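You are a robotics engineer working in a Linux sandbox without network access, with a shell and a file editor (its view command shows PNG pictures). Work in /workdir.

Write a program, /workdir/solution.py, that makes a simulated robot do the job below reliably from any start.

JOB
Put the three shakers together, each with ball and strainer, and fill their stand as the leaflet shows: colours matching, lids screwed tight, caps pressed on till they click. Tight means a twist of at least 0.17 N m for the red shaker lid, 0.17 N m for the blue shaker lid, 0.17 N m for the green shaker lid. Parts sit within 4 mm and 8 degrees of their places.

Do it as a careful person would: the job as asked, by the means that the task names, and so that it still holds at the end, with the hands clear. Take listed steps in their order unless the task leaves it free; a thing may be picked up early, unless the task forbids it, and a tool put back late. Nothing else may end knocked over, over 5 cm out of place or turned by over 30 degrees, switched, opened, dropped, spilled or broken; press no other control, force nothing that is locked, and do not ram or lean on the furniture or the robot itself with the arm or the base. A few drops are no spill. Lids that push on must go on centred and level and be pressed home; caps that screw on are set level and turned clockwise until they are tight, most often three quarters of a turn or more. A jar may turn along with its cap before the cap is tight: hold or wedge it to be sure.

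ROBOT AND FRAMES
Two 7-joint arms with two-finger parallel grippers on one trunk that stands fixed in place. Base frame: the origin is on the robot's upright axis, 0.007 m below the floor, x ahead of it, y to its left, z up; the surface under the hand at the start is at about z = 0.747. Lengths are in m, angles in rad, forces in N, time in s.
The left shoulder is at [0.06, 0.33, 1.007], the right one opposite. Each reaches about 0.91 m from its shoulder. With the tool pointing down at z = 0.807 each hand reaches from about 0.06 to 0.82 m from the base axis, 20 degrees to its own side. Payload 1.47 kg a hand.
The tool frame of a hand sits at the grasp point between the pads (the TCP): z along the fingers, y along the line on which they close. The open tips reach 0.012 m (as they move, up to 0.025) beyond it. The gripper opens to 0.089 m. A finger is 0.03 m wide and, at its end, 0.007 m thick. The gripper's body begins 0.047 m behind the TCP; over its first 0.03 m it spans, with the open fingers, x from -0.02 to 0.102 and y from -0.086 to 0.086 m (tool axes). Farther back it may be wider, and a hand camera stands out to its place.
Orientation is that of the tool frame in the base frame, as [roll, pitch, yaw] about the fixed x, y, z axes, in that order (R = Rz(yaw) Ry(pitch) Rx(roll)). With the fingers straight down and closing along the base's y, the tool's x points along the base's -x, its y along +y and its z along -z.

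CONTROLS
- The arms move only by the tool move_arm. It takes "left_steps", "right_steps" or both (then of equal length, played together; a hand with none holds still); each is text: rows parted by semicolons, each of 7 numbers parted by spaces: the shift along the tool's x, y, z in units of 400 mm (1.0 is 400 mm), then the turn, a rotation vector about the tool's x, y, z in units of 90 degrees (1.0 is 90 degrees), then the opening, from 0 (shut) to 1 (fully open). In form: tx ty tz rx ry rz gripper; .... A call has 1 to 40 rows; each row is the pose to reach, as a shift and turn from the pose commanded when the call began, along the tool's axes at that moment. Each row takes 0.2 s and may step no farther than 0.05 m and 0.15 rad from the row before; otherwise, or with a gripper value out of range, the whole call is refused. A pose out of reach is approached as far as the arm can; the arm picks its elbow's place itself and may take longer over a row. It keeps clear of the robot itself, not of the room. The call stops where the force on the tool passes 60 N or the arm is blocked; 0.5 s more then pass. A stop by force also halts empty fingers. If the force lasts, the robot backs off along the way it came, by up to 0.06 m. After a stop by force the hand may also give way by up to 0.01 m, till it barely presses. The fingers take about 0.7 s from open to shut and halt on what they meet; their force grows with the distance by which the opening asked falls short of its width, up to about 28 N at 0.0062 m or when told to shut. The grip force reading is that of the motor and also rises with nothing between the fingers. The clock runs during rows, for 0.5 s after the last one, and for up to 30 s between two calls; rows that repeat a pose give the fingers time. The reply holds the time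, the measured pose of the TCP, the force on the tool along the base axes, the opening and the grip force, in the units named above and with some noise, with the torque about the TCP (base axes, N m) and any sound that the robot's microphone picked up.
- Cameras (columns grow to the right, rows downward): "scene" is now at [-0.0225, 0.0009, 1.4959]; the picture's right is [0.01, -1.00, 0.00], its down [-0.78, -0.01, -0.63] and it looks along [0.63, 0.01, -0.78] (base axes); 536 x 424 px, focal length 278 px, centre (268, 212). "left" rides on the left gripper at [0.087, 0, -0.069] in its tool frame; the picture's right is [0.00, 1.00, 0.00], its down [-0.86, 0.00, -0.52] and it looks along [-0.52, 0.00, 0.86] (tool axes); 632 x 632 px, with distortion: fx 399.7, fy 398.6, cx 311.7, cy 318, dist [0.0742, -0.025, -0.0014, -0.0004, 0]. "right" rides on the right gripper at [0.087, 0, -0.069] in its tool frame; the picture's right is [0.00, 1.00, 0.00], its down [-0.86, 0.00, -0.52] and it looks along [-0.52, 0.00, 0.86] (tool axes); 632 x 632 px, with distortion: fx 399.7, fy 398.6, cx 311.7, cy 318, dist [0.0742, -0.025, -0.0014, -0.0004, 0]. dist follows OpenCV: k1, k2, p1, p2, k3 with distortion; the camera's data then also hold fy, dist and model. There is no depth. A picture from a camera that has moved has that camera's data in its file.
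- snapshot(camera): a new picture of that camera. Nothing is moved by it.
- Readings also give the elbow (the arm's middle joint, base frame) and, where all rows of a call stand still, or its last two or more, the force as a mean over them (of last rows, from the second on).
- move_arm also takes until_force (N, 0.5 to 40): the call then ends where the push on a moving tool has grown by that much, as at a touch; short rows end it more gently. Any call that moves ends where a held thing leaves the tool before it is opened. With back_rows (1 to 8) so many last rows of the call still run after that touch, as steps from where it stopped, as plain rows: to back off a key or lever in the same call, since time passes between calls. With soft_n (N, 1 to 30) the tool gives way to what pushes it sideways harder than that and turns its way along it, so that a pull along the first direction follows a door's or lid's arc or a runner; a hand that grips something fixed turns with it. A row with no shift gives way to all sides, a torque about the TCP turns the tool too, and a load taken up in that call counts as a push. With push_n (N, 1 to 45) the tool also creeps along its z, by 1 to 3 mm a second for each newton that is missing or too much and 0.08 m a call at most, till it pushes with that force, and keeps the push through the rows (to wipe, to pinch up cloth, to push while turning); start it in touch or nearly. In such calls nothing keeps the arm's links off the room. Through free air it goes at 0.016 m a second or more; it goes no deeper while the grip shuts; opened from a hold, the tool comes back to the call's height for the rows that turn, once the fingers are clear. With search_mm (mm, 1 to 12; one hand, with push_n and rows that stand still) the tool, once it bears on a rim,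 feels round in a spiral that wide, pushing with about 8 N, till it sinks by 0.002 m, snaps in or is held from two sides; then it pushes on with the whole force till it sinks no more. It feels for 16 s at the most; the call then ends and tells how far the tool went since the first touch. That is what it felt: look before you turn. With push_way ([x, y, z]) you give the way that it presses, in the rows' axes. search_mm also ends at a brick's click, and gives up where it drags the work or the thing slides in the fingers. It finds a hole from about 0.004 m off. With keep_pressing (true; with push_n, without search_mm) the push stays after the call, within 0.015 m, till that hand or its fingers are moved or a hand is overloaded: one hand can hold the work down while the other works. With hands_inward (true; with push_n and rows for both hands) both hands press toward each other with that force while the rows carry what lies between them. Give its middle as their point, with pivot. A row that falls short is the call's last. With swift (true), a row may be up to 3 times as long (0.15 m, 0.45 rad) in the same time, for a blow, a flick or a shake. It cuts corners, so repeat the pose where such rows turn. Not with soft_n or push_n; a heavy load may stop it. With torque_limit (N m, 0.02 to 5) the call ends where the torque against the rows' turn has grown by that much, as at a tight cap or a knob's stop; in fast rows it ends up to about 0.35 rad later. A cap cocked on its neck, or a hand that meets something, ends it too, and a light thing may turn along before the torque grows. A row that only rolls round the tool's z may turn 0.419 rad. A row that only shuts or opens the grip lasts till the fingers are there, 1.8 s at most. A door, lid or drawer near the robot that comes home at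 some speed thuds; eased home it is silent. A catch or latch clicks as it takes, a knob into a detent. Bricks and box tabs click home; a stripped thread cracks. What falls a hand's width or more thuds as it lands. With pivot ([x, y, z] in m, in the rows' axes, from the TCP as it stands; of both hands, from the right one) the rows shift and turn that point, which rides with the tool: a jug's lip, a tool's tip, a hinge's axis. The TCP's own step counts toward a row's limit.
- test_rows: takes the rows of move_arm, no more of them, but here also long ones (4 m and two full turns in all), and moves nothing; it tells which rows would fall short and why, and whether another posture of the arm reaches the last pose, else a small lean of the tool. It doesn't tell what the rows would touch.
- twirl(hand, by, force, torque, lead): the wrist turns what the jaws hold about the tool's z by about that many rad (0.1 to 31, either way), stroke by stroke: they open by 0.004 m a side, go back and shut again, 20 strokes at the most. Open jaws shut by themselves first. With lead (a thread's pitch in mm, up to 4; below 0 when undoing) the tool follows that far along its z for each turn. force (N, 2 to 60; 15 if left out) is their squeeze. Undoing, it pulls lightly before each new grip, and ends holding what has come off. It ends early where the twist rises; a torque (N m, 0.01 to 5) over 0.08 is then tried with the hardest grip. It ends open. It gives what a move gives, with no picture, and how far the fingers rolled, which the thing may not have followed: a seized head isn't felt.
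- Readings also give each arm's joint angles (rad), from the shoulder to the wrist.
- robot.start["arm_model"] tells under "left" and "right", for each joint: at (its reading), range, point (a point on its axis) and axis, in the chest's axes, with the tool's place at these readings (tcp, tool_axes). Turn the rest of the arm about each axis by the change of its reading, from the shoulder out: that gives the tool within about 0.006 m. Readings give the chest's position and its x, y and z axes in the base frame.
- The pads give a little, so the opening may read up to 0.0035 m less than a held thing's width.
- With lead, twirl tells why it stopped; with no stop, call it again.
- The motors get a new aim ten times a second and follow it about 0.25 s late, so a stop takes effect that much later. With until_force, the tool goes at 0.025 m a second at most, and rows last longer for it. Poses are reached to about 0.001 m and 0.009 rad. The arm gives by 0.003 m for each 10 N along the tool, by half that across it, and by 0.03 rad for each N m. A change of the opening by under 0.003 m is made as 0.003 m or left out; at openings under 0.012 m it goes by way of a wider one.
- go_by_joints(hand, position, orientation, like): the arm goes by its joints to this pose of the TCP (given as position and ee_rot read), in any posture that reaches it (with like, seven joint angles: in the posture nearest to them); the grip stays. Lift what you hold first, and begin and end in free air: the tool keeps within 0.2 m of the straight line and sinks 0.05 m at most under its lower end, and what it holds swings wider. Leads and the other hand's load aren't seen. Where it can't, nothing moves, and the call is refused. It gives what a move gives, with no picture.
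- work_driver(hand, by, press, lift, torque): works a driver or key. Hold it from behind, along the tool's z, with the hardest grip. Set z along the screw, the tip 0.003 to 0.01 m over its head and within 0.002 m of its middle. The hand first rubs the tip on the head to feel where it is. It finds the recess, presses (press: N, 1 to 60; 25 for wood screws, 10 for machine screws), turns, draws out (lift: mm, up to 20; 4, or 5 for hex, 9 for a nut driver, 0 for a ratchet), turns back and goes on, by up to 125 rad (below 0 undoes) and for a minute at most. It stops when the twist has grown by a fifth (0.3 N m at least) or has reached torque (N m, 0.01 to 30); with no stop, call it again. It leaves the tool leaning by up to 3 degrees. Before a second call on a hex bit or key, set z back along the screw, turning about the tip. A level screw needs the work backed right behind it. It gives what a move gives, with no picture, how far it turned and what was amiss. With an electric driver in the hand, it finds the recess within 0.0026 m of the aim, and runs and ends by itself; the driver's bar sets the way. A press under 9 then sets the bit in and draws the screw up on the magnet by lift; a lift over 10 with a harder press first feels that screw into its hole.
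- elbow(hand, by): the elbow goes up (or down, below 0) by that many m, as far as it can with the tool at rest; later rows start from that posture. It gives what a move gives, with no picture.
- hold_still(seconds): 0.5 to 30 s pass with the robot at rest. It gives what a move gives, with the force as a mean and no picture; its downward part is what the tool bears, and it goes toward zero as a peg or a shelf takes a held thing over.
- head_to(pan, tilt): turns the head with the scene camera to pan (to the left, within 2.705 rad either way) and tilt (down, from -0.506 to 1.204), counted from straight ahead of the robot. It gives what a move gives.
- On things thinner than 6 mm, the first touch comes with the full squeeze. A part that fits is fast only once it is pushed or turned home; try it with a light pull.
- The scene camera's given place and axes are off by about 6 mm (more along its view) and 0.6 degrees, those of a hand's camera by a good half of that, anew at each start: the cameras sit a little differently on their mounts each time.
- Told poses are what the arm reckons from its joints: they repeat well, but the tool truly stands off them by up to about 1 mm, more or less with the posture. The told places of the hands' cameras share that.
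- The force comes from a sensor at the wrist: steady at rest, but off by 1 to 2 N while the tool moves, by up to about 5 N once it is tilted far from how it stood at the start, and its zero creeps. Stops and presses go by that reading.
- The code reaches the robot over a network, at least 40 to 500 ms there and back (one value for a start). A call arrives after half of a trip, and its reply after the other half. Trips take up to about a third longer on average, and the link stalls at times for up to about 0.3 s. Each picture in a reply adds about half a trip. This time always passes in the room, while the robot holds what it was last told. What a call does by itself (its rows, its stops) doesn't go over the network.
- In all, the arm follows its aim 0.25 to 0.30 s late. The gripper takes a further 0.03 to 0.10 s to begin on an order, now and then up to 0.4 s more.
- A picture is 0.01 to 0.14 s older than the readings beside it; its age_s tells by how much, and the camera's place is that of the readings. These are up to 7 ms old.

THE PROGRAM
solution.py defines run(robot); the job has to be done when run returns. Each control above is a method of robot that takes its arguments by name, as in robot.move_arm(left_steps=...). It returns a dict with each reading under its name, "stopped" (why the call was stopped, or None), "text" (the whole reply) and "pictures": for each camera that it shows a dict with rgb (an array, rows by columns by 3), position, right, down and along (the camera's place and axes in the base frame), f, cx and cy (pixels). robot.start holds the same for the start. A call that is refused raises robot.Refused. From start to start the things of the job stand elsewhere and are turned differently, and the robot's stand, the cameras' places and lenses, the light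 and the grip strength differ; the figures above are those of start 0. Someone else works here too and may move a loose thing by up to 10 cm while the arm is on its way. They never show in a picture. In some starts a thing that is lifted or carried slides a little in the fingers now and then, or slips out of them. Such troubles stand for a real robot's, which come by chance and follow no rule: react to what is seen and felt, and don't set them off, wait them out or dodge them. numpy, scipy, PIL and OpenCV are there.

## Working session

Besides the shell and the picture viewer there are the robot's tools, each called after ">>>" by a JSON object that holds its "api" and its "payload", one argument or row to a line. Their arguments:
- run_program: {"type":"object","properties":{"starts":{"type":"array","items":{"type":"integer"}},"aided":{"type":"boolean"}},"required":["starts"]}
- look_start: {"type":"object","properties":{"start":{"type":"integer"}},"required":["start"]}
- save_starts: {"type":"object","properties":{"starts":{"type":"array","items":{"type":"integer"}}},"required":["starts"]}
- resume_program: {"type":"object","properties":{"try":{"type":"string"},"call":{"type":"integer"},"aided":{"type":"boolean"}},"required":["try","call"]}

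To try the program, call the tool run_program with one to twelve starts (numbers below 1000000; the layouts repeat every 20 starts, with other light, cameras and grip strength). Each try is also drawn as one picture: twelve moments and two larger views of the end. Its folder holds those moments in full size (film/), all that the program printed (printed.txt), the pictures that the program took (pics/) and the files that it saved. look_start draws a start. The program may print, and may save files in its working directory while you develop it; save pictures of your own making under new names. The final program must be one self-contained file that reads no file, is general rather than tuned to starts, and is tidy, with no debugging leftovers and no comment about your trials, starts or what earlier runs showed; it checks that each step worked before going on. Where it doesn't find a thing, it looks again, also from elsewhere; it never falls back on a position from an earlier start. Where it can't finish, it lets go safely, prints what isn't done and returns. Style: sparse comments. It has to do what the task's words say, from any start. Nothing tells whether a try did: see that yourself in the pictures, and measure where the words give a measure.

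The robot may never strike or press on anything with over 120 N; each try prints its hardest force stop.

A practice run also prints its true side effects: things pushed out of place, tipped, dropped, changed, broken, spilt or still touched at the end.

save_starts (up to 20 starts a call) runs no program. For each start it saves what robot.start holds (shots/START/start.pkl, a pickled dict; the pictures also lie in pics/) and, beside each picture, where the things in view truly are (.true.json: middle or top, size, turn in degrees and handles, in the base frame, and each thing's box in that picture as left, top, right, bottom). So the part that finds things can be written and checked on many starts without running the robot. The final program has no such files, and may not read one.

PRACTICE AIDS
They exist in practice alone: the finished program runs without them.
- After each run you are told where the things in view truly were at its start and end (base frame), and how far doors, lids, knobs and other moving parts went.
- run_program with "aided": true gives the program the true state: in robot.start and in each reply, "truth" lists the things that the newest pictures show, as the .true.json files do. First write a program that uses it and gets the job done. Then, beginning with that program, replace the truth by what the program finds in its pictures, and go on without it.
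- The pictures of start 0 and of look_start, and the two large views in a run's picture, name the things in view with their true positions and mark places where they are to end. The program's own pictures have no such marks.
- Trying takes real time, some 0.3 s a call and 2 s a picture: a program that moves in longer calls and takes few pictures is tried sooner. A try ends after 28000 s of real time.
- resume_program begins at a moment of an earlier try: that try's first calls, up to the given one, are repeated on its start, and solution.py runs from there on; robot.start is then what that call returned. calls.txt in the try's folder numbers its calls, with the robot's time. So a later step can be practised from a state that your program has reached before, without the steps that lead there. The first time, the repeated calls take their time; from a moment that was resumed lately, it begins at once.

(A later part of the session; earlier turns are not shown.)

```bash
cd /workdir && cat src/b_vision.py
```

```text
class Camera:
    """What has been learnt about a camera: its shift and turn on the mount, and its colour cast."""

    def __init__(self):
        self.mount = np.zeros(6)
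        self.gains = np.ones(3, np.float32)


class View:
    def __init__(self, picture, camera, tool=None, width=OPEN):
        self.picture, self.camera, self.tool, self.width = picture, camera, tool, width
        self.told_axes = Rotation.from_matrix(np.array([picture[k] for k in ("right", "down", "along")]).T).as_matrix()
        self.told_eye = np.array(picture["position"], float)
        self.inks = {}
        self.clear = self.finger_mask()

    @property
    def eye(self):
        return self.told_eye + self.told_axes @ self.camera.mount[:3]

    def project(self, points, nudge=0.0):
        pic, mount = self.picture, self.camera.mount + nudge
        q = ((points - self.told_eye) @ self.told_axes - mount[:3]) @ turn(mount[3:])
        depth = np.maximum(q[..., 2], np.hypot(q[..., 0], q[..., 1]) / 1.7)
        x, y = q[..., 0] / depth, q[..., 1] / depth
        k1, k2, p1, p2, k3 = pic.get("dist", (0, 0, 0, 0, 0))
        rr = x * x + y * y
        edge = np.minimum(rr, 1.5)
        k = 1 + edge * (k1 + edge * (k2 + edge * k3))
        u = pic["cx"] + pic["f"] * (x * k + 2 * p1 * x * y + p2 * (rr + 2 * x * x))
        v = pic["cy"] + pic.get("fy", pic["f"]) * (y * k + p1 * (rr + 2 * y * y) + 2 * p2 * x * y)
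        return np.stack([u, v], -1)

    def finger_mask(self):
        mask = np.ones(self.picture["rgb"].shape[:2], np.uint8)
        if self.tool is not None:
            place, axes = self.tool
            y, z = self.width / 2, tip_length(self.width)
            pad = corners((-0.0155, 0.0155), (y, y + 0.008), (z, z - 0.05))
            back = corners((-0.0155, 0.0155), (y, y + 0.014), (z - 0.014, z - 0.05))
            link = np.vstack([corners((-0.013, 0.013), (y, y + 0.02), (z - 0.041, z - 0.07)),
                              corners((-0.013, 0.013), (y + 0.047,), (z - 0.065, z - 0.09))])
            for side in (1, -1):
                for block in (pad, back, link):
                    hull = cv2.convexHull(self.project(block * (1, side, 1) @ axes.T + place).astype(np.int32))
                    cv2.fillConvexPoly(mask, hull, 0)
        margin = 7 if self.camera.mount.any() or self.tool is None else 31
        return cv2.erode(mask, np.ones((margin, margin), np.uint8)).astype(np.float32)

    def ink(self, name):
        """A picture that is high on things of the named colour."""
        if name not in self.inks:
            r, g, b = cv2.split(cv2.GaussianBlur(self.picture["rgb"].astype(np.float32), (0, 0), 0.8) * self.camera.gains)
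            formulas = {"red": lambda: np.minimum(r - 2 * g + b, r - np.maximum(g, b)),
                        "green": lambda: g - np.maximum(r, b),
                        "blue": lambda: b - np.maximum(r, g),
                        "wood": lambda: np.minimum(r - b, 3 * np.minimum(g - b, r - g)),
                        "tint": lambda: np.ptp([r, g, b], axis=0),
                        "black": lambda: 400 - (r + g + b) / 3,
                        "white": lambda: (r + g + b) / 3}
            self.inks[name] = np.maximum(formulas[name](), 0)
        return self.inks[name]

    def pixel_size(self, point):
        return np.linalg.norm(point - self.eye) / self.picture["f"]


def sample(image, pixels):
    pixels = pixels.astype(np.float32).reshape(len(pixels), -1, 2)
    return cv2.remap(image, pixels[..., 0], pixels[..., 1], cv2.INTER_LINEAR)


def disc(radius):
    size = 2 * int(round(radius)) + 1
    return cv2.getStructuringElement(cv2.MORPH_ELLIPSE, (size, size))


class Plan:
    """A view drawn onto a level plane, as if seen from straight above."""

    def __init__(self, view, z, centre, half, step=0.001, stretch=np.eye(2)):
        self.view, self.z, self.step, self.stretch = view, z, step, stretch
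        self.origin = np.array(centre[:2]) - stretch @ (half, half)
        grid = np.mgrid[:int(2 * half / step), :int(2 * half / step)].T @ (step * stretch) + self.origin
        self.pixels = view.project(np.dstack([grid, np.full(grid.shape[:2], z)]))
        self.clear = sample(view.clear, self.pixels) > 0.99
        self.light = self.ink("white")

    def ink(self, name):
        return sample(self.view.ink(name), self.pixels)

    def share(self, name):
        return self.ink(name) / (self.light + 6) * self.clear

    def point(self, cell):
        return np.array([*(self.origin + self.stretch @ cell * self.step), self.z])

    def shadow(self, thing):
        """The cells that the thing covers."""
        mask, eye = np.zeros(self.clear.shape, np.uint8), self.view.eye
        for r, z0, z1 in DRUMS[thing.kind]:
            way = thing.world(np.vstack([circle(r, z0, n=25), circle(r, z1, n=25)])) - eye
            cells = (eye[:2] + way[:, :2] * (self.z - eye[2]) / np.minimum(way[:, 2:], -0.01) - self.origin) / self.step
            cv2.fillConvexPoly(mask, cv2.convexHull(np.round(cells).astype(np.int32)), 1)
        return (mask > 0) & self.clear

    def ring_match(self, radii):
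        """How well each cell does as the centre of rings that are bright inside (outside, if negative)."""
        log = np.log(self.light + 8)
        slope = np.dstack([cv2.Sobel(log, -1, 1, 0), cv2.Sobel(log, -1, 0, 1)]) / 8
        slope *= (cv2.erode(self.clear.astype(np.uint8), disc(2)) / (np.linalg.norm(slope, axis=2) + 0.025))[..., None]
        n = int(max(np.abs(radii)) / self.step) + 3
        way = np.mgrid[-n:n + 1, -n:n + 1].T
        bands = sum(np.sign(r) * np.exp(-(np.linalg.norm(way, axis=2) - abs(r) / self.step) ** 2) for r in radii)
        kernel = -unit(way) * (bands / np.abs(bands).sum())[..., None]
        return sum(cv2.filter2D(slope[..., i], -1, kernel[..., i]) for i in (0, 1))

    def peaks(self, score, least, apart=0.015):
        best = cv2.dilate(score, np.ones((2 * int(apart / self.step) + 1,) * 2, np.uint8))
        return [(float(score[r, c]), self.point((c, r))) for r, c in np.argwhere((score >= best) & (score > least))]


def spot_coloured(plan, colour, kinds):
    """Things of one colour, told apart by how their silhouettes cover the coloured patches."""
    share, found = plan.share(colour), []
    masks = [cv2.morphologyEx((share > least).astype(np.uint8), cv2.MORPH_OPEN, disc(2)) for least in (0.14, 0.24, 0.36)]
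    for contour in (c for mask in masks for c in cv2.findContours(mask, cv2.RETR_EXTERNAL, cv2.CHAIN_APPROX_SIMPLE)[0]):
        if cv2.contourArea(contour) * plan.step ** 2 < 3e-4:
            continue
        patch = cv2.drawContours(np.zeros_like(masks[0]), [contour], -1, 1, -1) > 0
        centre = plan.point(np.argwhere(patch).mean(0)[::-1])
        tried = []
        for kind in kinds:
            thing = Thing(kind, colour, centre)
            scale = 1 - thing.height / 2 / (plan.view.eye[2] - plan.z)
            thing.foot = centre + (1 - scale) * (plan.view.eye - centre) * (1, 1, 0)
            for _ in range(4):
                shadow = plan.shadow(thing)
                if not 0.4 < shadow.sum() / patch.sum() < 2.5:
                    break
                tried.append(((shadow & patch).sum() / (shadow | patch).sum(), thing))
                thing = replace(thing, foot=thing.foot + scale * (centre - plan.point(np.argwhere(shadow).mean(0)[::-1])))
        score, thing = max(tried, key=lambda t: t[0], default=(0, None))
        if score > 0.7:
            found.append((score, thing))
    return [(score, thing) for score, thing in found if not any(s > score and gap(t.foot, thing.foot) < 0.03 for s, t in found)]


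def spot_balls(view, floor, centre, half):
    """Round patches of fine bright wire with plain table around them."""
    radius = DRUMS["ball"][0][0]
    slope = (centre[:2] - view.eye[:2]) / (view.eye[2] - floor - radius)
    stretch = np.eye(2) + np.outer(unit(slope), unit(slope)) * (np.sqrt(1 + slope @ slope) - 1)
    plan = Plan(view, floor + radius, centre, half, stretch=stretch)
    grey, clear = np.clip(plan.light, 0, 255).astype(np.uint8), cv2.erode(plan.clear.astype(np.uint8), disc(1))
    ground = cv2.medianBlur(grey, 45) + np.float32(10)
    swing = (cv2.morphologyEx(grey, cv2.MORPH_CLOSE, disc(3)) - cv2.morphologyEx(grey, cv2.MORPH_OPEN, disc(3))) / ground
    busy = np.where(clear, np.clip(swing / 0.13 - 0.35, 0, 1), np.float32(0.4))
    glint = cv2.morphologyEx(grey, cv2.MORPH_TOPHAT, disc(3)) / ground * (grey + np.float32(10) > 1.04 * ground) * clear
    out = np.linalg.norm(np.mgrid[-26:27, -26:27], axis=0) * plan.step
    inside, around = (out < radius) * (0.3 + out / radius), (out > radius + 0.002) & (out < radius + 0.009)
    score = cv2.filter2D(busy, -1, inside / inside.sum() - around / around.sum())
    score *= np.minimum(cv2.blur((glint > 0.06).astype(np.float32), (31, 31)) / 0.06, 1)
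    score *= (cv2.blur(np.float32(plan.share("tint") > 0.2), (101, 101)) < 0.45) & (ground < 1.55 * np.percentile(view.ink("white")[::4, ::4], 75))
    return [(s, Thing("ball", "wire", p - UP * radius)) for s, p in plan.peaks(score, 0.25)]


def spot(view, kind, floor, centre, half, colours=COLOURS):
    """Likely upright things of one kind that stand at the height floor, as (score, thing)."""
    if kind == "ball":
        return spot_balls(view, floor, centre, half)
    if kind in ("strainer", "tub"):
        z, radii, least = (0.003, (0.0225, -0.0195, 0.0135, -0.011), 0.3) if kind == "strainer" else (0.084, (0.027,), 0.42)
        plan = Plan(view, floor + z, centre, half)
        return [(s, Thing(kind, "white", p - UP * z)) for s, p in plan.peaks(plan.ring_match(radii), least)]
    plan = Plan(view, floor, centre, half + 0.1, 0.0015)
    kinds = ("cap", "lid", "shaker" if "shaker" in kind else "cup")
    return [hit for colour in colours for hit in spot_coloured(plan, colour, kinds)]


@dataclass
class Edges:
    """Points of a thing's outline, with the edge that the picture shows near each."""
    view: View
    points: np.ndarray
    normals: np.ndarray
    targets: np.ndarray
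    looked: int

    def errors(self, thing, nudge=0.0):
        return ((self.view.project(thing.world(self.points), nudge) - self.targets) * self.normals).sum(1)


def find_edges(view, thing, reach, others=()):
    reach = max(2.5, reach / view.pixel_size(thing.middle))
    offsets = np.arange(-np.ceil(reach) - 1.5, np.ceil(reach) + 1.6, 0.5)
    eye, parts, looked = view.eye, [], 0
    others = [other for other in others if other.hides(np.linspace(thing.foot, thing.at(thing.height), 5), eye, thing.radius).any()]
    for line, ink in thing.outline(eye):
        points = (line[1:] + line[:-1]) / 2
        world = thing.world(points)
        pixels = view.project(world)
        normals = unit(np.diff(view.project(thing.world(line)), axis=0))[:, ::-1] * (-1, 1)
        strips = pixels[:, None] + offsets[:, None] * normals[:, None]
        shown = sample(view.clear, strips).min(1) > 0.99
        if shown.any():
            shown &= ~thing.hides(world, eye, -0.0005)
            for other in others:
                shown &= ~other.hides(world, eye, 0.002)
        profile = sample(view.ink(ink), strips)
        fall = profile[:, :-2] - profile[:, 2:]
        before, here, after = fall[:, :-2], fall[:, 1:-1], fall[:, 2:]
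        merit = here * (here >= before) * (here > after) * np.exp(-0.7 * (offsets[2:-2] / reach) ** 2)
        at = np.arange(len(points)), merit.argmax(1)
        shift = offsets[2:-2][at[1]] + 0.25 * (after[at] - before[at]) / np.maximum(2 * here[at] - before[at] - after[at], 1e-6)
        good = shown & (merit[at] > 0.6 + 0.012 * sample(view.ink("white"), pixels)[:, 0])
        parts.append((points[good], normals[good], (pixels + shift[:, None] * normals)[good]))
        looked += shown.sum()
    return Edges(view, *map(np.concatenate, zip(*parts)), looked)


def slopes(function):
    """Derivatives of a function of a small shift and turn."""
    here = function(np.zeros(6))
    return np.stack([(function(step) - here) / 1e-5 for step in np.eye(6) * 1e-5], -1)


def robust_step(jacobian, errors, drift, spread):
    """The step that cancels the errors (pixels), held back by the expected spread of each unknown."""
    step, stiffness = np.zeros(len(spread)), 1 / np.maximum(spread, 1e-7) ** 2
    for scale in (4.0, 2.0, 1.0, 0.6, 0.6):
        weighted = jacobian.T / (1 + ((errors + jacobian @ step) / scale) ** 2)
        step = -np.linalg.solve(weighted @ jacobian + np.diag(stiffness), weighted @ errors + stiffness * drift)
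    return step


def fit(views, thing, spread, reach=0.005, others=(), frame=np.eye(3)):
    """Snaps a thing's outline onto the pictures. Gives the thing and the share of the outline that was found."""
    if thing.kind == "ball":
        hits = [hit for view in views if gap(view.eye, thing.foot) < 0.36 for hit in spot_balls(view, thing.foot[2], thing.foot, 0.06)]
        rated = agree(views, [hit for hit in hits if gap(hit[1].foot, thing.foot) < 2 * reach], others)
        return rated[0][::-1] if rated else (thing, 0.0)
    drift, basis = np.zeros(6), np.kron(np.eye(2), frame)
    for share in (1, 0.7, 0.4, 0.2, 0.1):
        found = [find_edges(view, thing, reach * share, others) for view in views]
        views = [edges.view for edges in found if edges.looked] or views[:1]

        def errors(step):
            moved = thing.moved(basis @ step)
            return np.concatenate([edges.errors(moved) for edges in found])

        step = robust_step(slopes(errors), errors(np.zeros(6)), drift, np.array(spread, float))
        thing, drift = thing.moved(basis @ step), drift + step
    close = sum((np.abs(e.errors(thing)) < max(1.2, 0.0006 / e.view.pixel_size(thing.middle))).sum() for e in found)
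    return thing, close / max(sum(edges.looked for edges in found), 30)


def calibrate(views, things):
    """Adjusts the cameras' mounts, the table's height and the things' places until all views agree."""
    cameras = list(dict.fromkeys(view.camera for view in views))
    marks = [thing for thing in things if thing.kind in ("stand", "lid", "cap", "strainer", "tub")]
    first = 6 * len(cameras)
    spread = np.array(([0.003] * 3 + [0.006] * 3) * len(cameras) + [0.02] * (3 * len(marks) + 1))
    sights = [(i, thing, view) for i, thing in enumerate(marks) for view in views]
    sights += [(None, Fingers("fingers", "black", *view.tool), View(view.picture, view.camera)) for view in views]
    for reach in (0.008, 0.006, 0.004, 0.003, 0.002, 0.001, 0.001):
        rows, errors = [], []
        for i, thing, view in sights:
            edges = find_edges(view, thing, reach / 2) if i is None else find_edges(view, thing, reach, set(things) - {thing})
            if len(edges.points) < 20:
                continue
            block, k = np.zeros((len(edges.points), len(spread))), 6 * cameras.index(view.camera)
            block[:, k:k + 6] = slopes(lambda step: edges.errors(thing, step))
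            if i is not None:
                by_thing = slopes(lambda step: edges.errors(thing.moved(step)))
                block[:, first + 3 * i:first + 3 * i + 3] = by_thing[:, (0, 1, 5)] * (1, 1, thing.kind == "stand")
                block[:, -1] = by_thing[:, 2]
            rows.append(block)
            errors.append(edges.errors(thing))
        drift = np.concatenate([camera.mount for camera in cameras] + [np.zeros(len(spread) - first)])
        step = robust_step(np.vstack(rows), np.concatenate(errors), drift, spread)
        for k, camera in enumerate(cameras):
            camera.mount = camera.mount + step[6 * k:6 * k + 6]
        for thing, (x, y, yaw) in zip(marks, step[first:-1].reshape(-1, 3)):
            thing.foot, thing.axes = thing.foot + (x, y, 0), turn(UP * yaw) @ thing.axes
        for thing in things:
            thing.foot = thing.foot + UP * step[-1]
    for view in views:
        view.clear = view.finger_mask()
    return np.median(np.abs(np.concatenate(errors)))


def balance_colours(views, floor):
    """Takes the table for grey."""
    for camera in {view.camera for view in views}:
        own, tones = [view for view in views if view.camera is camera], []
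        for view in own:
            plan = Plan(view, floor, (0.56, 0.0), 0.16, 0.004)
            tones.append(sample(view.picture["rgb"], plan.pixels)[plan.clear] + 1.0)
        tones = np.vstack(tones)
        camera.gains = np.median(tones.mean(1, keepdims=True) / tones, axis=0).astype(np.float32)
        for view in own:
            view.inks.clear()


def spot_stand(views, floor):
    """The best match of the stand's rectangle to the wood colour in all views."""
    plans = [Plan(view, floor + BOXES["stand"][2], (0.66, 0.0), 0.6, 0.003) for view in views]
    seen = sum(plan.clear for plan in plans)
    wood = sum(np.clip(plan.share("wood") / 0.3 - 0.5, 0, 1) for plan in plans) / np.maximum(seen, 1)
    way, best = np.mgrid[-68:69, -68:69].T * plans[0].step, (0, None)
    for yaw in np.radians(np.arange(0, 180, 2)):
        out = (np.abs(way @ turn(UP * yaw)[:2, :2]) - BOXES["stand"][:2]).max(2)
        inside, around = (out < 0) & (out > -0.016), (out > 0) & (out < 0.016)
        score = cv2.filter2D(wood.astype(np.float32), -1, inside / inside.sum() - around / around.sum())
        _, top, _, cell = cv2.minMaxLoc(score)
        if top > best[0]:
            best = top, Thing("stand", "wood", plans[0].point(cell) - UP * BOXES["stand"][2], turn(UP * yaw))
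    if best[0] < 0.45:
        return None

    def labels_seen(stand):
        side = [view for view in views if stand.local(view.eye)[1] < -0.1]
        return sum(sample(view.ink(colour), view.project(stand.world(corners([HOLES[colour][0]], [-0.045], (0.008, 0.016, 0.024))))).sum()
                   for view in side for colour in COLOURS)

    return max(best[1], replace(best[1], axes=best[1].axes * (-1, -1, 1)), key=labels_seen)


def spot_leaflet(view, floor):
    """The best match of the leaflet's outline to a bright sheet in the picture."""
    a, b, h = BOXES["leaflet"]
    edge = np.vstack([line[2::5] for line, _ in Thing("leaflet", "white", np.zeros(3)).outline(UP)]) - UP * h
    inward = -0.007 * np.sign(edge) * (np.abs(edge) > (a - 1e-6, b - 1e-6, 1))
    middles = corners(np.arange(0.6, 1.15, 0.007), np.arange(-0.6, 0.6, 0.007), [floor + b * np.sin(LEAFLET_LEAN)])
    log, best = np.log(view.ink("white") + 8), (0, None)
    for yaw in np.radians(np.arange(-120, -59, 3)):
        axes = turn(UP * yaw) @ turn((LEAFLET_LEAN, 0, 0))
        inner, outer = (sample(log, view.project(middles[:, None] + (edge + s * inward) @ axes.T)) for s in (1, -1))
        score = (np.clip((inner - outer) / 0.25, -1, 1) * (outer > 0)).mean(1)
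        if score.max() > best[0]:
            best = score.max(), Thing("leaflet", "white", middles[score.argmax()] - h * axes[:, 2], axes)
    return best[1] if best[0] > 0.45 else None


def wire_in(view, cup):
    """How much the brightness varies on the cup's floor, seen from above."""
    light = Plan(view, cup.foot[2] + 0.021, cup.foot, 0.011, 0.0005).light
    return light.std() / (light.mean() + 6)


def shows(view, thing, others):
    points = thing.world(circle(thing.radius, thing.height / 2, n=9))
    hidden = sum(other.hides(points, view.eye, 0.0) for other in others)
    return gap(view.eye, thing.foot) < 0.36 and np.all(sample(view.clear, view.project(points)) > 0.99) and not np.any(hidden)


def agree(views, hits, others):
    """Merges the hits of several views and rates each place by the views that should show it, best first."""
    hits = [(score, thing) for score, thing in hits if all(other.distance(thing.middle) > thing.radius * 0.85 for other in others)]
    rated = []
    while hits:
        groups = [[hit for hit in hits if gap(hit[1].foot, thing.foot) < 0.012] for _, thing in hits]
        group = max(groups, key=lambda g: sum(score for score, _ in g))
        hits = [hit for hit in hits if hit not in group]
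        thing = replace(group[0][1], foot=np.median([t.foot for _, t in group], axis=0))
        chances = max(len(group), sum(shows(view, thing, others) for view in views))
        rated.append((sum(score for score, _ in group) / min(chances + 1, len(views)), thing))
    return sorted(rated, key=lambda hit: -hit[0])
```

```bash
cd /workdir && cat src/c_motion.py dev/devlog.py dev/dry.py dev/sub.py build.sh dev/sl.sh
```

```text
@dataclass
class Pose:
    """A tool pose with level jaws: the fingers lean outward by the tilt, in the direction of the yaw."""
    place: np.ndarray
    yaw: float = 0.0
    tilt: float = 0.0

    @property
    def axes(self):
        c, s, ct, st = np.cos(self.yaw), np.sin(self.yaw), np.cos(self.tilt), np.sin(self.tilt)
        return np.array([[c * ct, s, c * st], [s * ct, -c, s * st], [st, 0, -ct]])

    @property
    def ahead(self):
        return np.array([np.cos(self.yaw), np.sin(self.yaw), 0.0])

    def shifted(self, by):
        return replace(self, place=self.place + by)

    def towards(self, end, step, swing):
        """Even steps from here to the end pose."""
        way, yaw, tilt = end.place - self.place, end.yaw - self.yaw, end.tilt - self.tilt
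        n = 1 + int(max(np.linalg.norm(way) / step, np.hypot(yaw, tilt) / swing))
        return [Pose(self.place + s * way, self.yaw + s * yaw, self.tilt + s * tilt) for s in np.arange(1, n + 1) / n]


def grip_pose(thing, yaw, tilt, grip=None):
    width, height, depth = grip or GRIPS[thing.kind]
    lowest = FINGER_ROOM + depth * np.cos(tilt) + 0.015 * abs(np.sin(tilt))
    pose = Pose(thing.at(max(height, lowest)), yaw, tilt)
    return pose.shifted(pose.axes[:, 2] * (depth - tip_length(width)))


def eye_pose(eye, yaw, tilt):
    pose = Pose(np.array(eye, float), yaw, tilt)
    return pose.shifted(-pose.axes @ CAMERA)


@cache
def hand_points(width):
    y, tip = width / 2, tip_length(width)
    blocks = (((-0.015, 0.015), (y, y + 0.007), (tip - 0.012, tip), 0.008),
              ((-0.015, 0.015), (y, y + 0.014), (tip - 0.042, tip - 0.012), 0.015),
              ((-0.015, 0.015), (y, y + 0.021), (tip - 0.06, tip - 0.042), 0.015),
              ((-0.02, 0.02), (0.01, y + 0.043), (-0.085, -0.047), 0.02),
              ((-0.055, 0.04), (0.012, 0.052), (-0.3, -0.077), 0.026),
              ((0.02, 0.112), (0.008, 0.025), (-0.11, -0.053), 0.02))
    half = np.vstack([corners(*(np.linspace(a, b, 2 + int((b - a) / step - 0.01)) for a, b in spans))
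                      for *spans, step in blocks])
    return np.vstack([half, half * (1, -1, 1)])


class Link:
    """The robot and its latest readings."""

    def __init__(self, robot):
        self.robot, self.reply = robot, robot.start

    def ask(self, control, **arguments):
        try:
            return getattr(self.robot, control)(**arguments)
        except self.robot.Refused as refusal:
            raise Trouble(f"{control} was refused ({refusal})") from None

    def move(self, control, **arguments):
        self.reply = self.ask(control, **arguments)
        return self.reply

    def picture(self, camera):
        return self.ask("snapshot", camera=camera)["pictures"][camera]


class Hand:
    def __init__(self, link, name):
        self.link, self.name, self.side = link, name, SIDES[name]
        self.shoulder = np.array([0.06, 0.33 * self.side, 1.007])
        self.home = Pose(np.array([0.3, 0.5 * self.side, 1.1]))
        self.camera = Camera()
        self.opening = OPEN
        self.load = self.in_hand = self.aim = self.pose = None
        self.heard = ""
        self.sync(self.roll)

    def reading(self, name):
        return np.array(self.link.reply[f"{self.name}_{name}"], float)

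    def sync(self, yaw):
        """Takes the measured pose for the commanded one, with the full turns of this yaw."""
        place, axes = self.aim = self.tool
        measured = np.arctan2(axes[0, 1], -axes[1, 1])
        self.pose = Pose(place, measured + 2 * np.pi * np.round((yaw - measured) / (2 * np.pi)), np.arctan2(axes[2, 0], -axes[2, 2]))

    @property
    def roll(self):
        return self.side * self.reading("joint angles")[6]

    @property
    def tool(self):
        return self.reading("position"), Rotation.from_euler("xyz", self.reading("ee_rot")).as_matrix()

    def take(self, thing):
        """Notes where the thing sits in the fingers."""
        place, axes = self.tool
        self.heard = ""
        self.load, self.in_hand = thing, replace(thing, foot=(thing.foot - place) @ axes, axes=axes.T @ thing.axes)

    def carrying(self, foot, yaw):
        """The pose that holds the load upright with its foot at this place."""
        axis = self.in_hand.axes[:, 2]
        pose = Pose(foot, yaw, np.arctan2(axis[0], -axis[2]))
        return pose.shifted(-pose.axes @ self.in_hand.foot)

    def look(self):
        return View(self.link.picture(self.name), self.camera, self.tool, float(self.reading("width")))

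    def play(self, poses, **options):
        place, axes = self.aim
        rows = np.array([(*(pose.place - place) @ axes / 0.4, *Rotation.from_matrix(axes.T @ pose.axes).as_rotvec() / (np.pi / 2))
                         for pose in poses])
        parts = 1 + int(max(np.linalg.norm(rows[0, :3]) / 0.12, np.linalg.norm(rows[0, 3:]) / 0.094))
        rows = np.vstack([np.outer(np.arange(1, parts) / parts, rows[0]), rows])
        steps = ";".join(" ".join(f"{value:.6f}" for value in (*row, min(self.opening / OPEN, 1.0))) for row in rows)
        reply = self.link.move("move_arm", **{f"{self.name}_steps": steps}, **options)
        place, axes = self.tool
        self.pose = poses[-1]
        self.heard += reply["text"].partition("heard:")[2].partition("\n")[0]
        miss = place - self.pose.place, Rotation.from_matrix(axes @ self.pose.axes.T).as_rotvec()
        arrived = not reply["stopped"] and np.linalg.norm(miss[0]) < 0.005 and np.linalg.norm(miss[1]) < 0.05
        if arrived:
            # Each call lands with its own small error, so only a part of the miss belongs to the aim.
            self.aim = self.pose.place + 0.4 * miss[0], turn(0.4 * miss[1]) @ self.pose.axes
        else:
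            self.sync(min(poses, key=lambda pose: np.linalg.norm(pose.place - place) + np.linalg.norm(pose.axes - axes)).yaw)
        if self.load:
            self.load.foot, self.load.axes = place + axes @ self.in_hand.foot, axes @ self.in_hand.axes
            if self.reading("width") < GRIPS[self.load.kind][0] - 0.007:
                lost, self.load = self.load, None
                raise Trouble(f"the {lost} slipped out of the fingers")
        return arrived

    def follow(self, path, step=0.035, swing=0.13, **options):
        """Moves through the poses and tells whether it got to the last."""
        poses = [pose for start, end in zip([self.pose] + path, path) for pose in start.towards(end, step, swing)]
        poses.append(path[-1])
        count = min(38, int(2.8 / swing))
        return all(self.play(poses[i:i + count], **options) for i in range(0, len(poses), count))

    def go(self, *path, **options):
        if not self.follow(list(path), **options):
            raise Trouble(f"the {self.name} arm fell short ({self.link.reply['stopped'] or 'out of reach'})")

    def lower(self, pose, force=4.0):
        """Sinks towards the pose until it touches something. Gives the height that is left."""
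        for _ in range(4):
            before = self.pose.place[2]
            if self.follow([pose], step=0.005, swing=0.07, until_force=force) or before - self.pose.place[2] < 0.0015:
                break
            if self.pose.place[2] - pose.place[2] < 0.005:
                break
        return self.tool[0][2] - pose.place[2]

    def screw(self, by, torque):
        """Turns what is between the jaws clockwise, stroke by stroke. Tells whether the twist rose to the torque."""
        offset = self.pose.yaw - self.roll
        reply = self.link.move("twirl", hand=self.name, by=by, lead=PITCH * 1000, torque=torque, force=20)
        dev_say(self, f"   twirl {reply['stopped']} {reply.get('fingers rolled')} dz {(self.tool[0][2] - self.pose.place[2]) * 1000:.1f}")  #DEV
        self.sync(offset + self.roll)
        return "torque" in (reply["stopped"] or "")

    def unwind(self):
        """Brings the arm, at home, back into its usual posture."""
        if np.abs(self.reading("joint angles") - REST).max() > 0.6:
            turned = Rotation.from_matrix(self.home.axes).as_euler("xyz")
            self.link.move("go_by_joints", hand=self.name, position=self.home.place.tolist(), orientation=turned.tolist(), like=list(REST))
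            self.aim = self.tool

    def jaws(self, opening):
        self.opening = opening
        self.play([self.pose] * 4)
        return float(self.reading("width"))

    def bearing(self, place):
        return np.arctan2(place[1] - self.shoulder[1], place[0] - self.shoulder[0])

    def wrist(self, pose):
        along = pose.axes[:, 2]
        flange = pose.place - 0.247 * along
        back = self.shoulder - flange
        return flange + 0.076 * unit(back - along * (back @ along))

    def slack(self, pose):
        """How much farther the arm could stretch, or fold. The upper arm doesn't swing inward of straight ahead."""
        way = self.wrist(pose) - self.shoulder
        stretch, inward = np.linalg.norm(way), max(0.11, 0.09 * way[0] - self.side * way[1])
        along = np.sqrt(max(stretch ** 2 - inward ** 2, 0))
        return min(0.338 - np.hypot(along - 0.293, inward - 0.0525), stretch - 0.17)

    def within_reach(self, pose):
        for _ in range(60):
            if self.slack(pose) >= 0:
                break
            inward = np.sign(gap(self.wrist(pose), self.shoulder) - 0.3) * unit((self.shoulder - pose.place) * (1, 1, 0))
            pose = pose.shifted(0.004 * inward)
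        return pose

    def clearance(self, pose, width, obstacles, load=None):
        points = hand_points(round(float(min(width, OPEN)), 3))
        if load:
            points = np.vstack([points, load.skin()])
        points = points @ pose.axes.T + pose.place
        wrist = self.wrist(pose)
        forearm = wrist + np.outer((0, 0.06, 0.12, 0.18), unit(self.shoulder + UP * 0.1 - wrist))
        spine = pose.place - np.outer((0.04, 0.13, 0.22), pose.axes[:, 2])
        room = 0.1
        for thing in obstacles:
            rough = thing.distance(np.vstack([forearm, spine, points[-1]]))
            room = min(room, rough[:4].min() - 0.06, thing.distance(points).min() if rough[4:].min() < 0.16 else room)
        return room

    def route(self, end, obstacles):
        """The lowest way to the pose that keeps clear of things."""
        load = self.in_hand if self.load else None
        width = self.reading("width") if load else max(self.opening, self.reading("width"))
        wanted = min(0.025, *(0.8 * self.clearance(pose, width, obstacles, load) for pose in (self.pose, end)))
        low, best = max(self.pose.place[2], end.place[2]), (-1.0, None)
        for z in np.arange(low, max(low, 1.12) + 0.05, 0.04):
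            turns = [self.pose] + [pose.shifted(UP * (z - pose.place[2])) for pose in (self.pose, end)] + [end]
            legs = [[self.within_reach(pose) for pose in a.towards(b, 0.034, 0.125)] for a, b in zip(turns, turns[1:])]
            room = min(self.clearance(pose, width, obstacles, load) for leg in legs for pose in leg)
            if room > best[0]:
                best = room, [pose for leg in legs for pose in leg + leg[-1:]] + [end]
            if room >= wanted:
                break
        if best[0] < min(0.003, wanted - 0.003):
            raise Trouble(f"there is no clear way for the {self.name} hand")
        return best[1]

    def best_yaw(self, thing, tilt, room, obstacles, budget):
        """The cost and yaw of the best grip on the thing with this tilt, with the jaws opened by room."""
        bearing, best = self.bearing(thing.foot), (np.inf, None)
        for off in sorted(np.arange(-11, 12) * 0.2, key=abs):
            cost = abs(off) * (0.15 + 0.4 * abs(tilt))
            if cost >= min(budget, best[0]) or abs(off * tilt) > 1.1:
                break
            pose = grip_pose(thing, bearing + off, tilt)
            slack = min(self.slack(pose), self.slack(pose.shifted(UP * HOVER)))
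            if slack > 0:
                clear = self.clearance(pose, GRIPS[thing.kind][0] + room, obstacles)
                cost += 12 * max(0, 0.03 - slack) + (max(0, 0.026 - clear) / 0.018) ** 2
                if clear > 0.005 and cost < best[0]:
                    best = cost, pose.yaw
        return best



# ---- development aids
import pickle, time, traceback
DEV = dict(views=[], truth=None, job=None, out=None, lines=[], calls=0)
def dlog(s):
    DEV['lines'].append(s)
    if DEV['job']:
        with open('log.txt', 'a') as f: f.write(s + '\n')
def mm(v): return '(' + ' '.join('%.1f' % (1000 * x) for x in v) + ')'
def dev_true(thing):
    t = DEV['truth'] or []
    t = t['things'] if isinstance(t, dict) else t
    key = {'shaker': 'cup', 'capped shaker': 'cup'}.get(thing.kind, thing.kind)
    mid = thing.at(0.0775) if key == 'cup' else thing.middle
    c = [x for x in t if x['name'].endswith(key) and (thing.colour not in COLOURS or x['name'].startswith(thing.colour))]
    if not c: return ''
    x = min(c, key=lambda x: np.linalg.norm(x['centre'] - mid))
    return ' err%s tt%s' % (mm(mid - x['centre']), x['tilt'])
def dev_seen(views, thing, seen, share):
    LOG.append((thing, share, seen))
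    if len(views) == 1:
        dlog('   #%d seen %s d%s q%.2f%s' % (DEV['calls'], thing, mm((seen.foot - thing.foot)[:2]), share, dev_true(seen)))
        DEV['views'][-1]['fits'].append(('seen', vars(thing).copy()))
def dev_held(hand, thing, seen, share, tag='   held'):
    A = turn(UP * hand.pose.yaw)
    dlog('%s #%d %s d%s lean%.1f q%.2f%s' % (tag, DEV['calls'], thing, mm((seen.foot - thing.foot) @ A), np.degrees(seen.lean), share, dev_true(seen)))
    DEV['views'][-1]['fits'].append((tag.strip(), vars(thing).copy()))
def dev_say(hand, s, force=False):
    dlog('%s |#%d %.0fs%s%s' % (s, DEV['calls'], hand.link.reply['time_s'], ' F%s T%s' % (hand.reading('contact_force').round(0).tolist(), hand.reading('torque').round(2).tolist()) if force else '', hand.heard))
class Spy:
    def __init__(s, robot): s.robot = robot
    def __getattr__(s, k):
        f = getattr(s.robot, k)
        if k in ('start', 'Refused'): return f
        def g(**kw):
            r = f(**kw); DEV['calls'] += 1
            if k == 'snapshot':
                DEV['truth'] = r.get('truth'); j = DEV['job']; h = getattr(j, kw['camera'], None)
                if h: DEV['views'].append(dict(call=DEV['calls'], hand=h.name, tool=h.tool, width=float(h.reading('width')), truth=r.get('truth'), fits=[], things=[vars(t).copy() for t in j.table.things if t], floor=j.table.floor))
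            elif 'heard' in r['text'] or (r['stopped'] and not ({'until_force', 'torque_limit'} & set(kw))) or 'out of reach' in r['text']:
                dlog('   ! #%d %s' % (DEV['calls'], [l[:150] for l in r['text'].split('\n') if not l.startswith(('left_', 'right_', 'time_s', 'chest', 'head ', 'left joints', 'right joints', 'truth'))]))
            return r
        return g
def dev_start(job): DEV['job'] = job
_run, _print = run, print
def print(*a): _print(*a); dlog('>> #%d ' % DEV['calls'] + ' '.join(map(str, a)))
def run(robot):
    t0 = time.process_time()
    try: _run(Spy(robot))
    except Exception as e:
        dlog(traceback.format_exc()); _print('CRASH', repr(e))
    j = DEV['job']; dlog('cpu %.0f' % (time.process_time() - t0))
    pickle.dump(dict(views=DEV['views'], area=j.table.area, cams={h.name: vars(h.camera) for h in j.hands}), open('dev.pkl', 'wb'))
"""Dry run of the planner on the true layouts, with a perfect robot and no vision."""
from vt import *
import pickle
def layout(s):
    T={}
    for f in glob.glob(f'/workdir/shots/{s}/pics/*.true.json'):
        for t in json.load(open(f))['things']: T[(t['name'],tuple(t['centre']))]=t
    th=[x for x in map(from_truth,T.values()) if x]; th.sort(key=lambda t:t.kind!='stand')
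    st=pickle.load(open(f'/workdir/shots/{s}/start.pkl','rb'))
    import os; f=f'/workdir/shots/{s}/leaf.pkl'
    if not os.path.exists(f):
        g=dict(globals()); import inspect; exec(inspect.getsource(spot_leaflet).replace('0.45','0.1'),g)
        pickle.dump(vars(g['spot_leaflet'](View(st['pictures']['scene'],Camera()),th[0].foot[2])),open(f,'wb'))
    return st,[Thing(**pickle.load(open(f,'rb')))]+th
class R: pass
def play(self,poses,**o):
    self.pose=poses[-1]; self.link.reply=self.reply=dict(self.link.reply); n=self.name
    self.reply[n+'_position']=self.pose.place; self.reply[n+'_ee_rot']=Rotation.from_matrix(self.pose.axes).as_euler('xyz')
    if self.opening: self.reply[n+'_width']=self.opening; self.was=self.opening
    else: self.reply[n+'_width']=self.was-GAPE
    self.heard='snap'; assert min(map(self.slack,poses))>-0.012,min(map(self.slack,poses)); return True
Hand.play=play; Hand.look=lambda s:None; Hand.screw=lambda *a:True
Table.confirm=lambda *a:True; Job.check_load=Job.check_seat=Job.check_lid=lambda *a:None
import warnings; warnings.simplefilter('ignore')
def dry(s,jit=0):
    r=R(); r.start,th=layout(s%20); j=Job(r); T=j.table; T.things=th; T.floor=th[1].foot[2]; rng=np.random.default_rng(s)
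    T.area=cv2.convexHull(np.vstack([t.foot for t in th[1:]]+[th[1].skin()])[:,:2].astype('f4'))
    for k,c,n in [(k,c,1) for k in('cup','lid','cap') for c in COLOURS]+[('tub','white',1),('strainer','white',3),('ball','wire',3)]:
        while len(T.get(k,c))<n: p=T.free_places(Thing(k,c,None),0.035); T.things.append(p[rng.integers(min(len(p),30))])
    if s>=20:
        for t in ([T.stand] if s>=40 else [])+[T.things[i] for i in rng.integers(2,len(T.things),3)]:
            for _ in range(200):
                a=rng.uniform(0,6.3); g=replace(t,foot=t.foot+rng.uniform(.02,.1)*np.array([np.cos(a),np.sin(a),0]))
                if min(o.distance(g.skin()).min() for o in T.besides(t))>.015 and cv2.pointPolygonTest(T.area,tuple(g.foot[:2]),True)>-.02: t.foot=g.foot; break
    DEV['lines'].clear(); t0=time.time(); j.wake(); res='ok'
    try:
        for name,*step in j.steps(): step[0](*step[1:])
    except (Trouble,AssertionError) as e: res='FAIL %s: %r'%(name,e)
    L=[l for l in DEV['lines'] if '->' in l]
    print(s,res,'%.0fs'%(time.time()-t0),len(L),'moves; tilts',' '.join(l.split('[')[0].split()[-1][:3]+l.split(' t')[-1][:4].strip() for l in L if abs(float(l.split(' t')[-1].split()[0]))>.5),*[l[:30] for l in DEV['lines'] if l.startswith('pull')])
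if __name__=='__main__':
    for s in map(int,sys.argv[1:]): dry(s)
    if len(sys.argv)==2: print('\n'.join(l for l in DEV['lines'] if not l.startswith(' ')))
def sub(f,*pairs):
    s=open('/workdir/src/'+f).read()
    for a,b in pairs:
        assert s.count(a)==1,(s.count(a),a)
        s=s.replace(a,b)
    open('/workdir/src/'+f,'w').write(s)
def between(f,a,b,new):
    s=open('/workdir/src/'+f).read(); i=s.index(a); j=s.index(b,i) if b else len(s)
    open('/workdir/src/'+f,'w').write(s[:i]+new+s[j:])
#!/bin/bash
# ./build.sh dev|final
cd /workdir
if [ "$1" = final ]; then cat src/*.py | grep -v '#DEV' > solution.py; else cat src/*.py dev/devlog.py > solution.py; fi
python3 -B -c "import solution" && wc -l solution.py
#!/bin/bash
# short log of runs: sl.sh 018
for d in /workdir/runs/$1*; do echo "== $(basename $d) $(wc -l < $d/calls.txt) calls"; grep -E '^>>|^   ! |twirl|Trouble|Moved|Error|^pull|set above ([3-9]\.|[0-9][0-9]|-[3-9])' $d/log.txt | grep -v "heard: snap'\]$" | cut -c1-${2:-150}; done
```

```bash
cd /workdir && cat dev/vt.py; ls runs data shots | head -80
```

```text
import sys, glob, json, time
src=''.join(open(f).read() for f in sorted(glob.glob('/workdir/src/*.py'))+['/workdir/dev/devlog.py']); open('/tmp/solution_src.py','w').write(src)
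exec(compile(src,'/tmp/solution_src.py','exec'))
from camt import load, hcat, vcat, save
KN={'shaker stand':('stand','wood'),'whisk ball':('ball','wire'),'strainer':('strainer','white'),'whey tub':('tub','white')}
def from_truth(t):
    n=t['name']
    if n in KN: k,c=KN[n]
    elif n.split()[0] in COLOURS and n.split()[-1] in DRUMS: c,k=n.split()[0],n.split()[-1]
    else: return None
    return Thing(k,c,np.array([*t['centre'][:2],t['foot_top_z'][0]]),turn(UP*np.radians(t['yaw'])) if k=='stand' else np.eye(3))
CAMR=np.array([[0,1,0],[-0.8555,0,-0.5178],[-0.5178,0,0.8555]]).T
def mkview(f,cams,width=OPEN):
    d=load(f); h='left' if 'left' in f else 'right'
    R=np.array([d['right'],d['down'],d['along']]).T@CAMR.T
    v=View(d,cams[h],(np.array(d['position'])-R@CAMERA,R),width); v.name=f.split('/')[-1]; return v
def survey(s):
    l=json.load(open(f'/workdir/data/sv{s}/log.json')); T={}
    for k,v in l.items():
        if k=='err': continue
        for t in (v['things'] if isinstance(v,dict) else v): T[(t['name'],tuple(t['centre']))]=t
    truth=[x for x in map(from_truth,T.values()) if x]
    cams={h:Camera() for h in SIDES}
    fs=[f for f in sorted(glob.glob(f'/workdir/data/sv{s}/*.png')) if 'scene' not in f and '000_' not in f]
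    if s==28: fs=[f for f in fs if 'left' in f]
    return [mkview(f,cams) for f in fs],truth,cams
def draw(v,things,scale=1,gain=1.3):
    im=(255*(v.picture['rgb']/255.)**(1/gain)).astype('u1').copy(); im[v.clear<0.5]=im[v.clear<0.5]//2+np.array([50,0,50],'u1')
    im=cv2.resize(im,None,fx=scale,fy=scale,interpolation=cv2.INTER_AREA if scale<1 else cv2.INTER_CUBIC)
    for t in things:
        for line,ink in t.outline(v.eye):
            cv2.polylines(im,[np.round(((v.project(t.world(line))+.5)*scale-.5)*8).astype('i4')],False,(255,255,0),1,cv2.LINE_AA,3)
    return im
def calibrated(s):
    import pickle,os
    views,truth,cams=survey(s); f=f'/workdir/data/sv{s}/cams.pkl'
    balance_colours(views,.745)
    if not os.path.exists(f):
        calibrate(views,[replace(t) for t in truth]); pickle.dump({h:c.mount for h,c in cams.items()},open(f,'wb'))
    for h,m in pickle.load(open(f,'rb')).items(): cams[h].mount=m
    for v in views: v.clear=v.finger_mask()
    return views,truth,cams
print=_print
def runviews(run):
    import pickle
    d=glob.glob(f'/workdir/runs/{run}')[0]; D=pickle.load(open(d+'/dev.pkl','rb')); cams={}
    for h,c in D['cams'].items(): cams[h]=Camera(); vars(cams[h]).update(c)
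    class L(dict):
        def __missing__(s,k):
            r=s.meta[k]; v=View(load(s.files[k]),cams[r['hand']],r['tool'],r['width']); v.meta=r; v.name=k
            v.things=[Thing(**t) for t in r['things']]; v.fits=[(a,Thing(**t)) for a,t in r['fits']]; s[k]=v; return v
    l=L(); l.meta={r['call']:r for r in D['views']}; l.files=dict(zip([r['call'] for r in D['views']],[f for f in sorted(glob.glob(d+'/pics/*t.png'),key=lambda f:int(f.split('/')[-1].split('_')[0]))][-len(D['views']):])); l.cams=cams; l.area=D['area']; return l
def crop(v,t,size=380,things=None,pad=1.25,edges=True):
    p=v.project(t.skin()); c=(p.min(0)+p.max(0))/2; h=max(np.ptp(p,axis=0))/2*pad; k=size/2/h
    M=np.array([[k,0,size/2-k*c[0]],[0,k,size/2-k*c[1]]]); im=cv2.warpAffine((255*(v.picture['rgb']/255.)**(1/1.4)).astype('u1'),M,(size,size),flags=cv2.INTER_CUBIC)
    for u in things or [t]:
        for line,ink in u.outline(v.eye):
            for q in v.project(u.world(line))@M[:,:2].T+M[:,2]:
                if abs(q).max()<5e3: cv2.circle(im,tuple(np.round(q*8).astype(int)),6,(255,255,0),-1,cv2.LINE_AA,3)
    cv2.putText(im,str(v.name),(2,12),0,.45,(255,255,0)); return im
def grid(ims,n,f='/workdir/dev/m.png'): save(vcat([hcat(ims[i:i+n]) for i in range(0,len(ims),n)]),f)
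def true_things(meta):
    t=meta['truth'] or []; t=t['things'] if isinstance(t,dict) else t
    return t
def true_of(v,thing):
    key={'shaker':'lid','capped shaker':'lid'}.get(thing.kind,thing.kind); mid=thing.at(.163) if 'shaker' in thing.kind else thing.middle
    c=[x for x in true_things(v.meta) if x['name'].endswith(key) and (thing.colour not in COLOURS or x['name'].startswith(thing.colour))]
    if not c: return None,None
    x=min(c,key=lambda x:np.linalg.norm(x['centre']-mid)); return mid-x['centre'],x
def crope(v,t,size=470,pad=1.15,ink=None,others=(),reach=.001):
    p=v.project(t.skin()); c=(p.min(0)+p.max(0))/2; h=max(np.ptp(p,axis=0))/2*pad; k=size/2/h
    M=np.array([[k,0,size/2-k*c[0]],[0,k,size/2-k*c[1]]]); src=(255*(v.picture['rgb']/255.)**(1/1.4)).astype('u1')
    if ink: a=v.ink(ink); src=np.dstack([np.clip(255*np.sqrt(a/np.percentile(a,99.5)),0,255).astype('u1')]*3)
    im=cv2.warpAffine(src,M,(size,size),flags=cv2.INTER_CUBIC); T=lambda q:tuple(np.round((q@M[:,:2].T+M[:,2])*8).clip(-1e5,1e5).astype(int))
    for line,_ in t.outline(v.eye):
        for q in v.project(t.world((line[1:]+line[:-1])/2)): cv2.circle(im,T(q),7,(255,0,255),-1,cv2.LINE_AA,3)
    e=find_edges(v,t,reach,others)
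    for q,r in zip(v.project(t.world(e.points)),e.errors(t)):
        if abs(r)<max(1.2,.0006/v.pixel_size(t.middle)): cv2.circle(im,T(q),9,(255,255,0),-1,cv2.LINE_AA,3)
    cv2.putText(im,str(v.name),(2,12),0,.45,(255,255,0)); return im
data:
geo
geo2
geo3
geo4
geo5
sv0
sv124
sv128
sv130
sv132
sv133
sv135
sv138
sv139
sv21
sv22
sv23
sv24
sv25
sv26
sv27
sv28
sv29

runs:
002_start1
003_start0
004_start0
005_start0
006_start0
007_start0
008_start0
009_start0
010_start0
011_start0
012_start0
012_start21
012_start22
012_start23
012_start24
012_start25
012_start26
012_start27
012_start28
012_start29
013_start24
013_start28
013_start30
013_start32
013_start33
013_start35
013_start38
013_start39
014_start0
015_start0
015_start27
016_start0
017_start27
018_start0
018_start27
018_start41
018_start42
018_start43
018_start44
018_start45
018_start58

shots:
0
1
10
11
12
13
14
15
16
17
18
```

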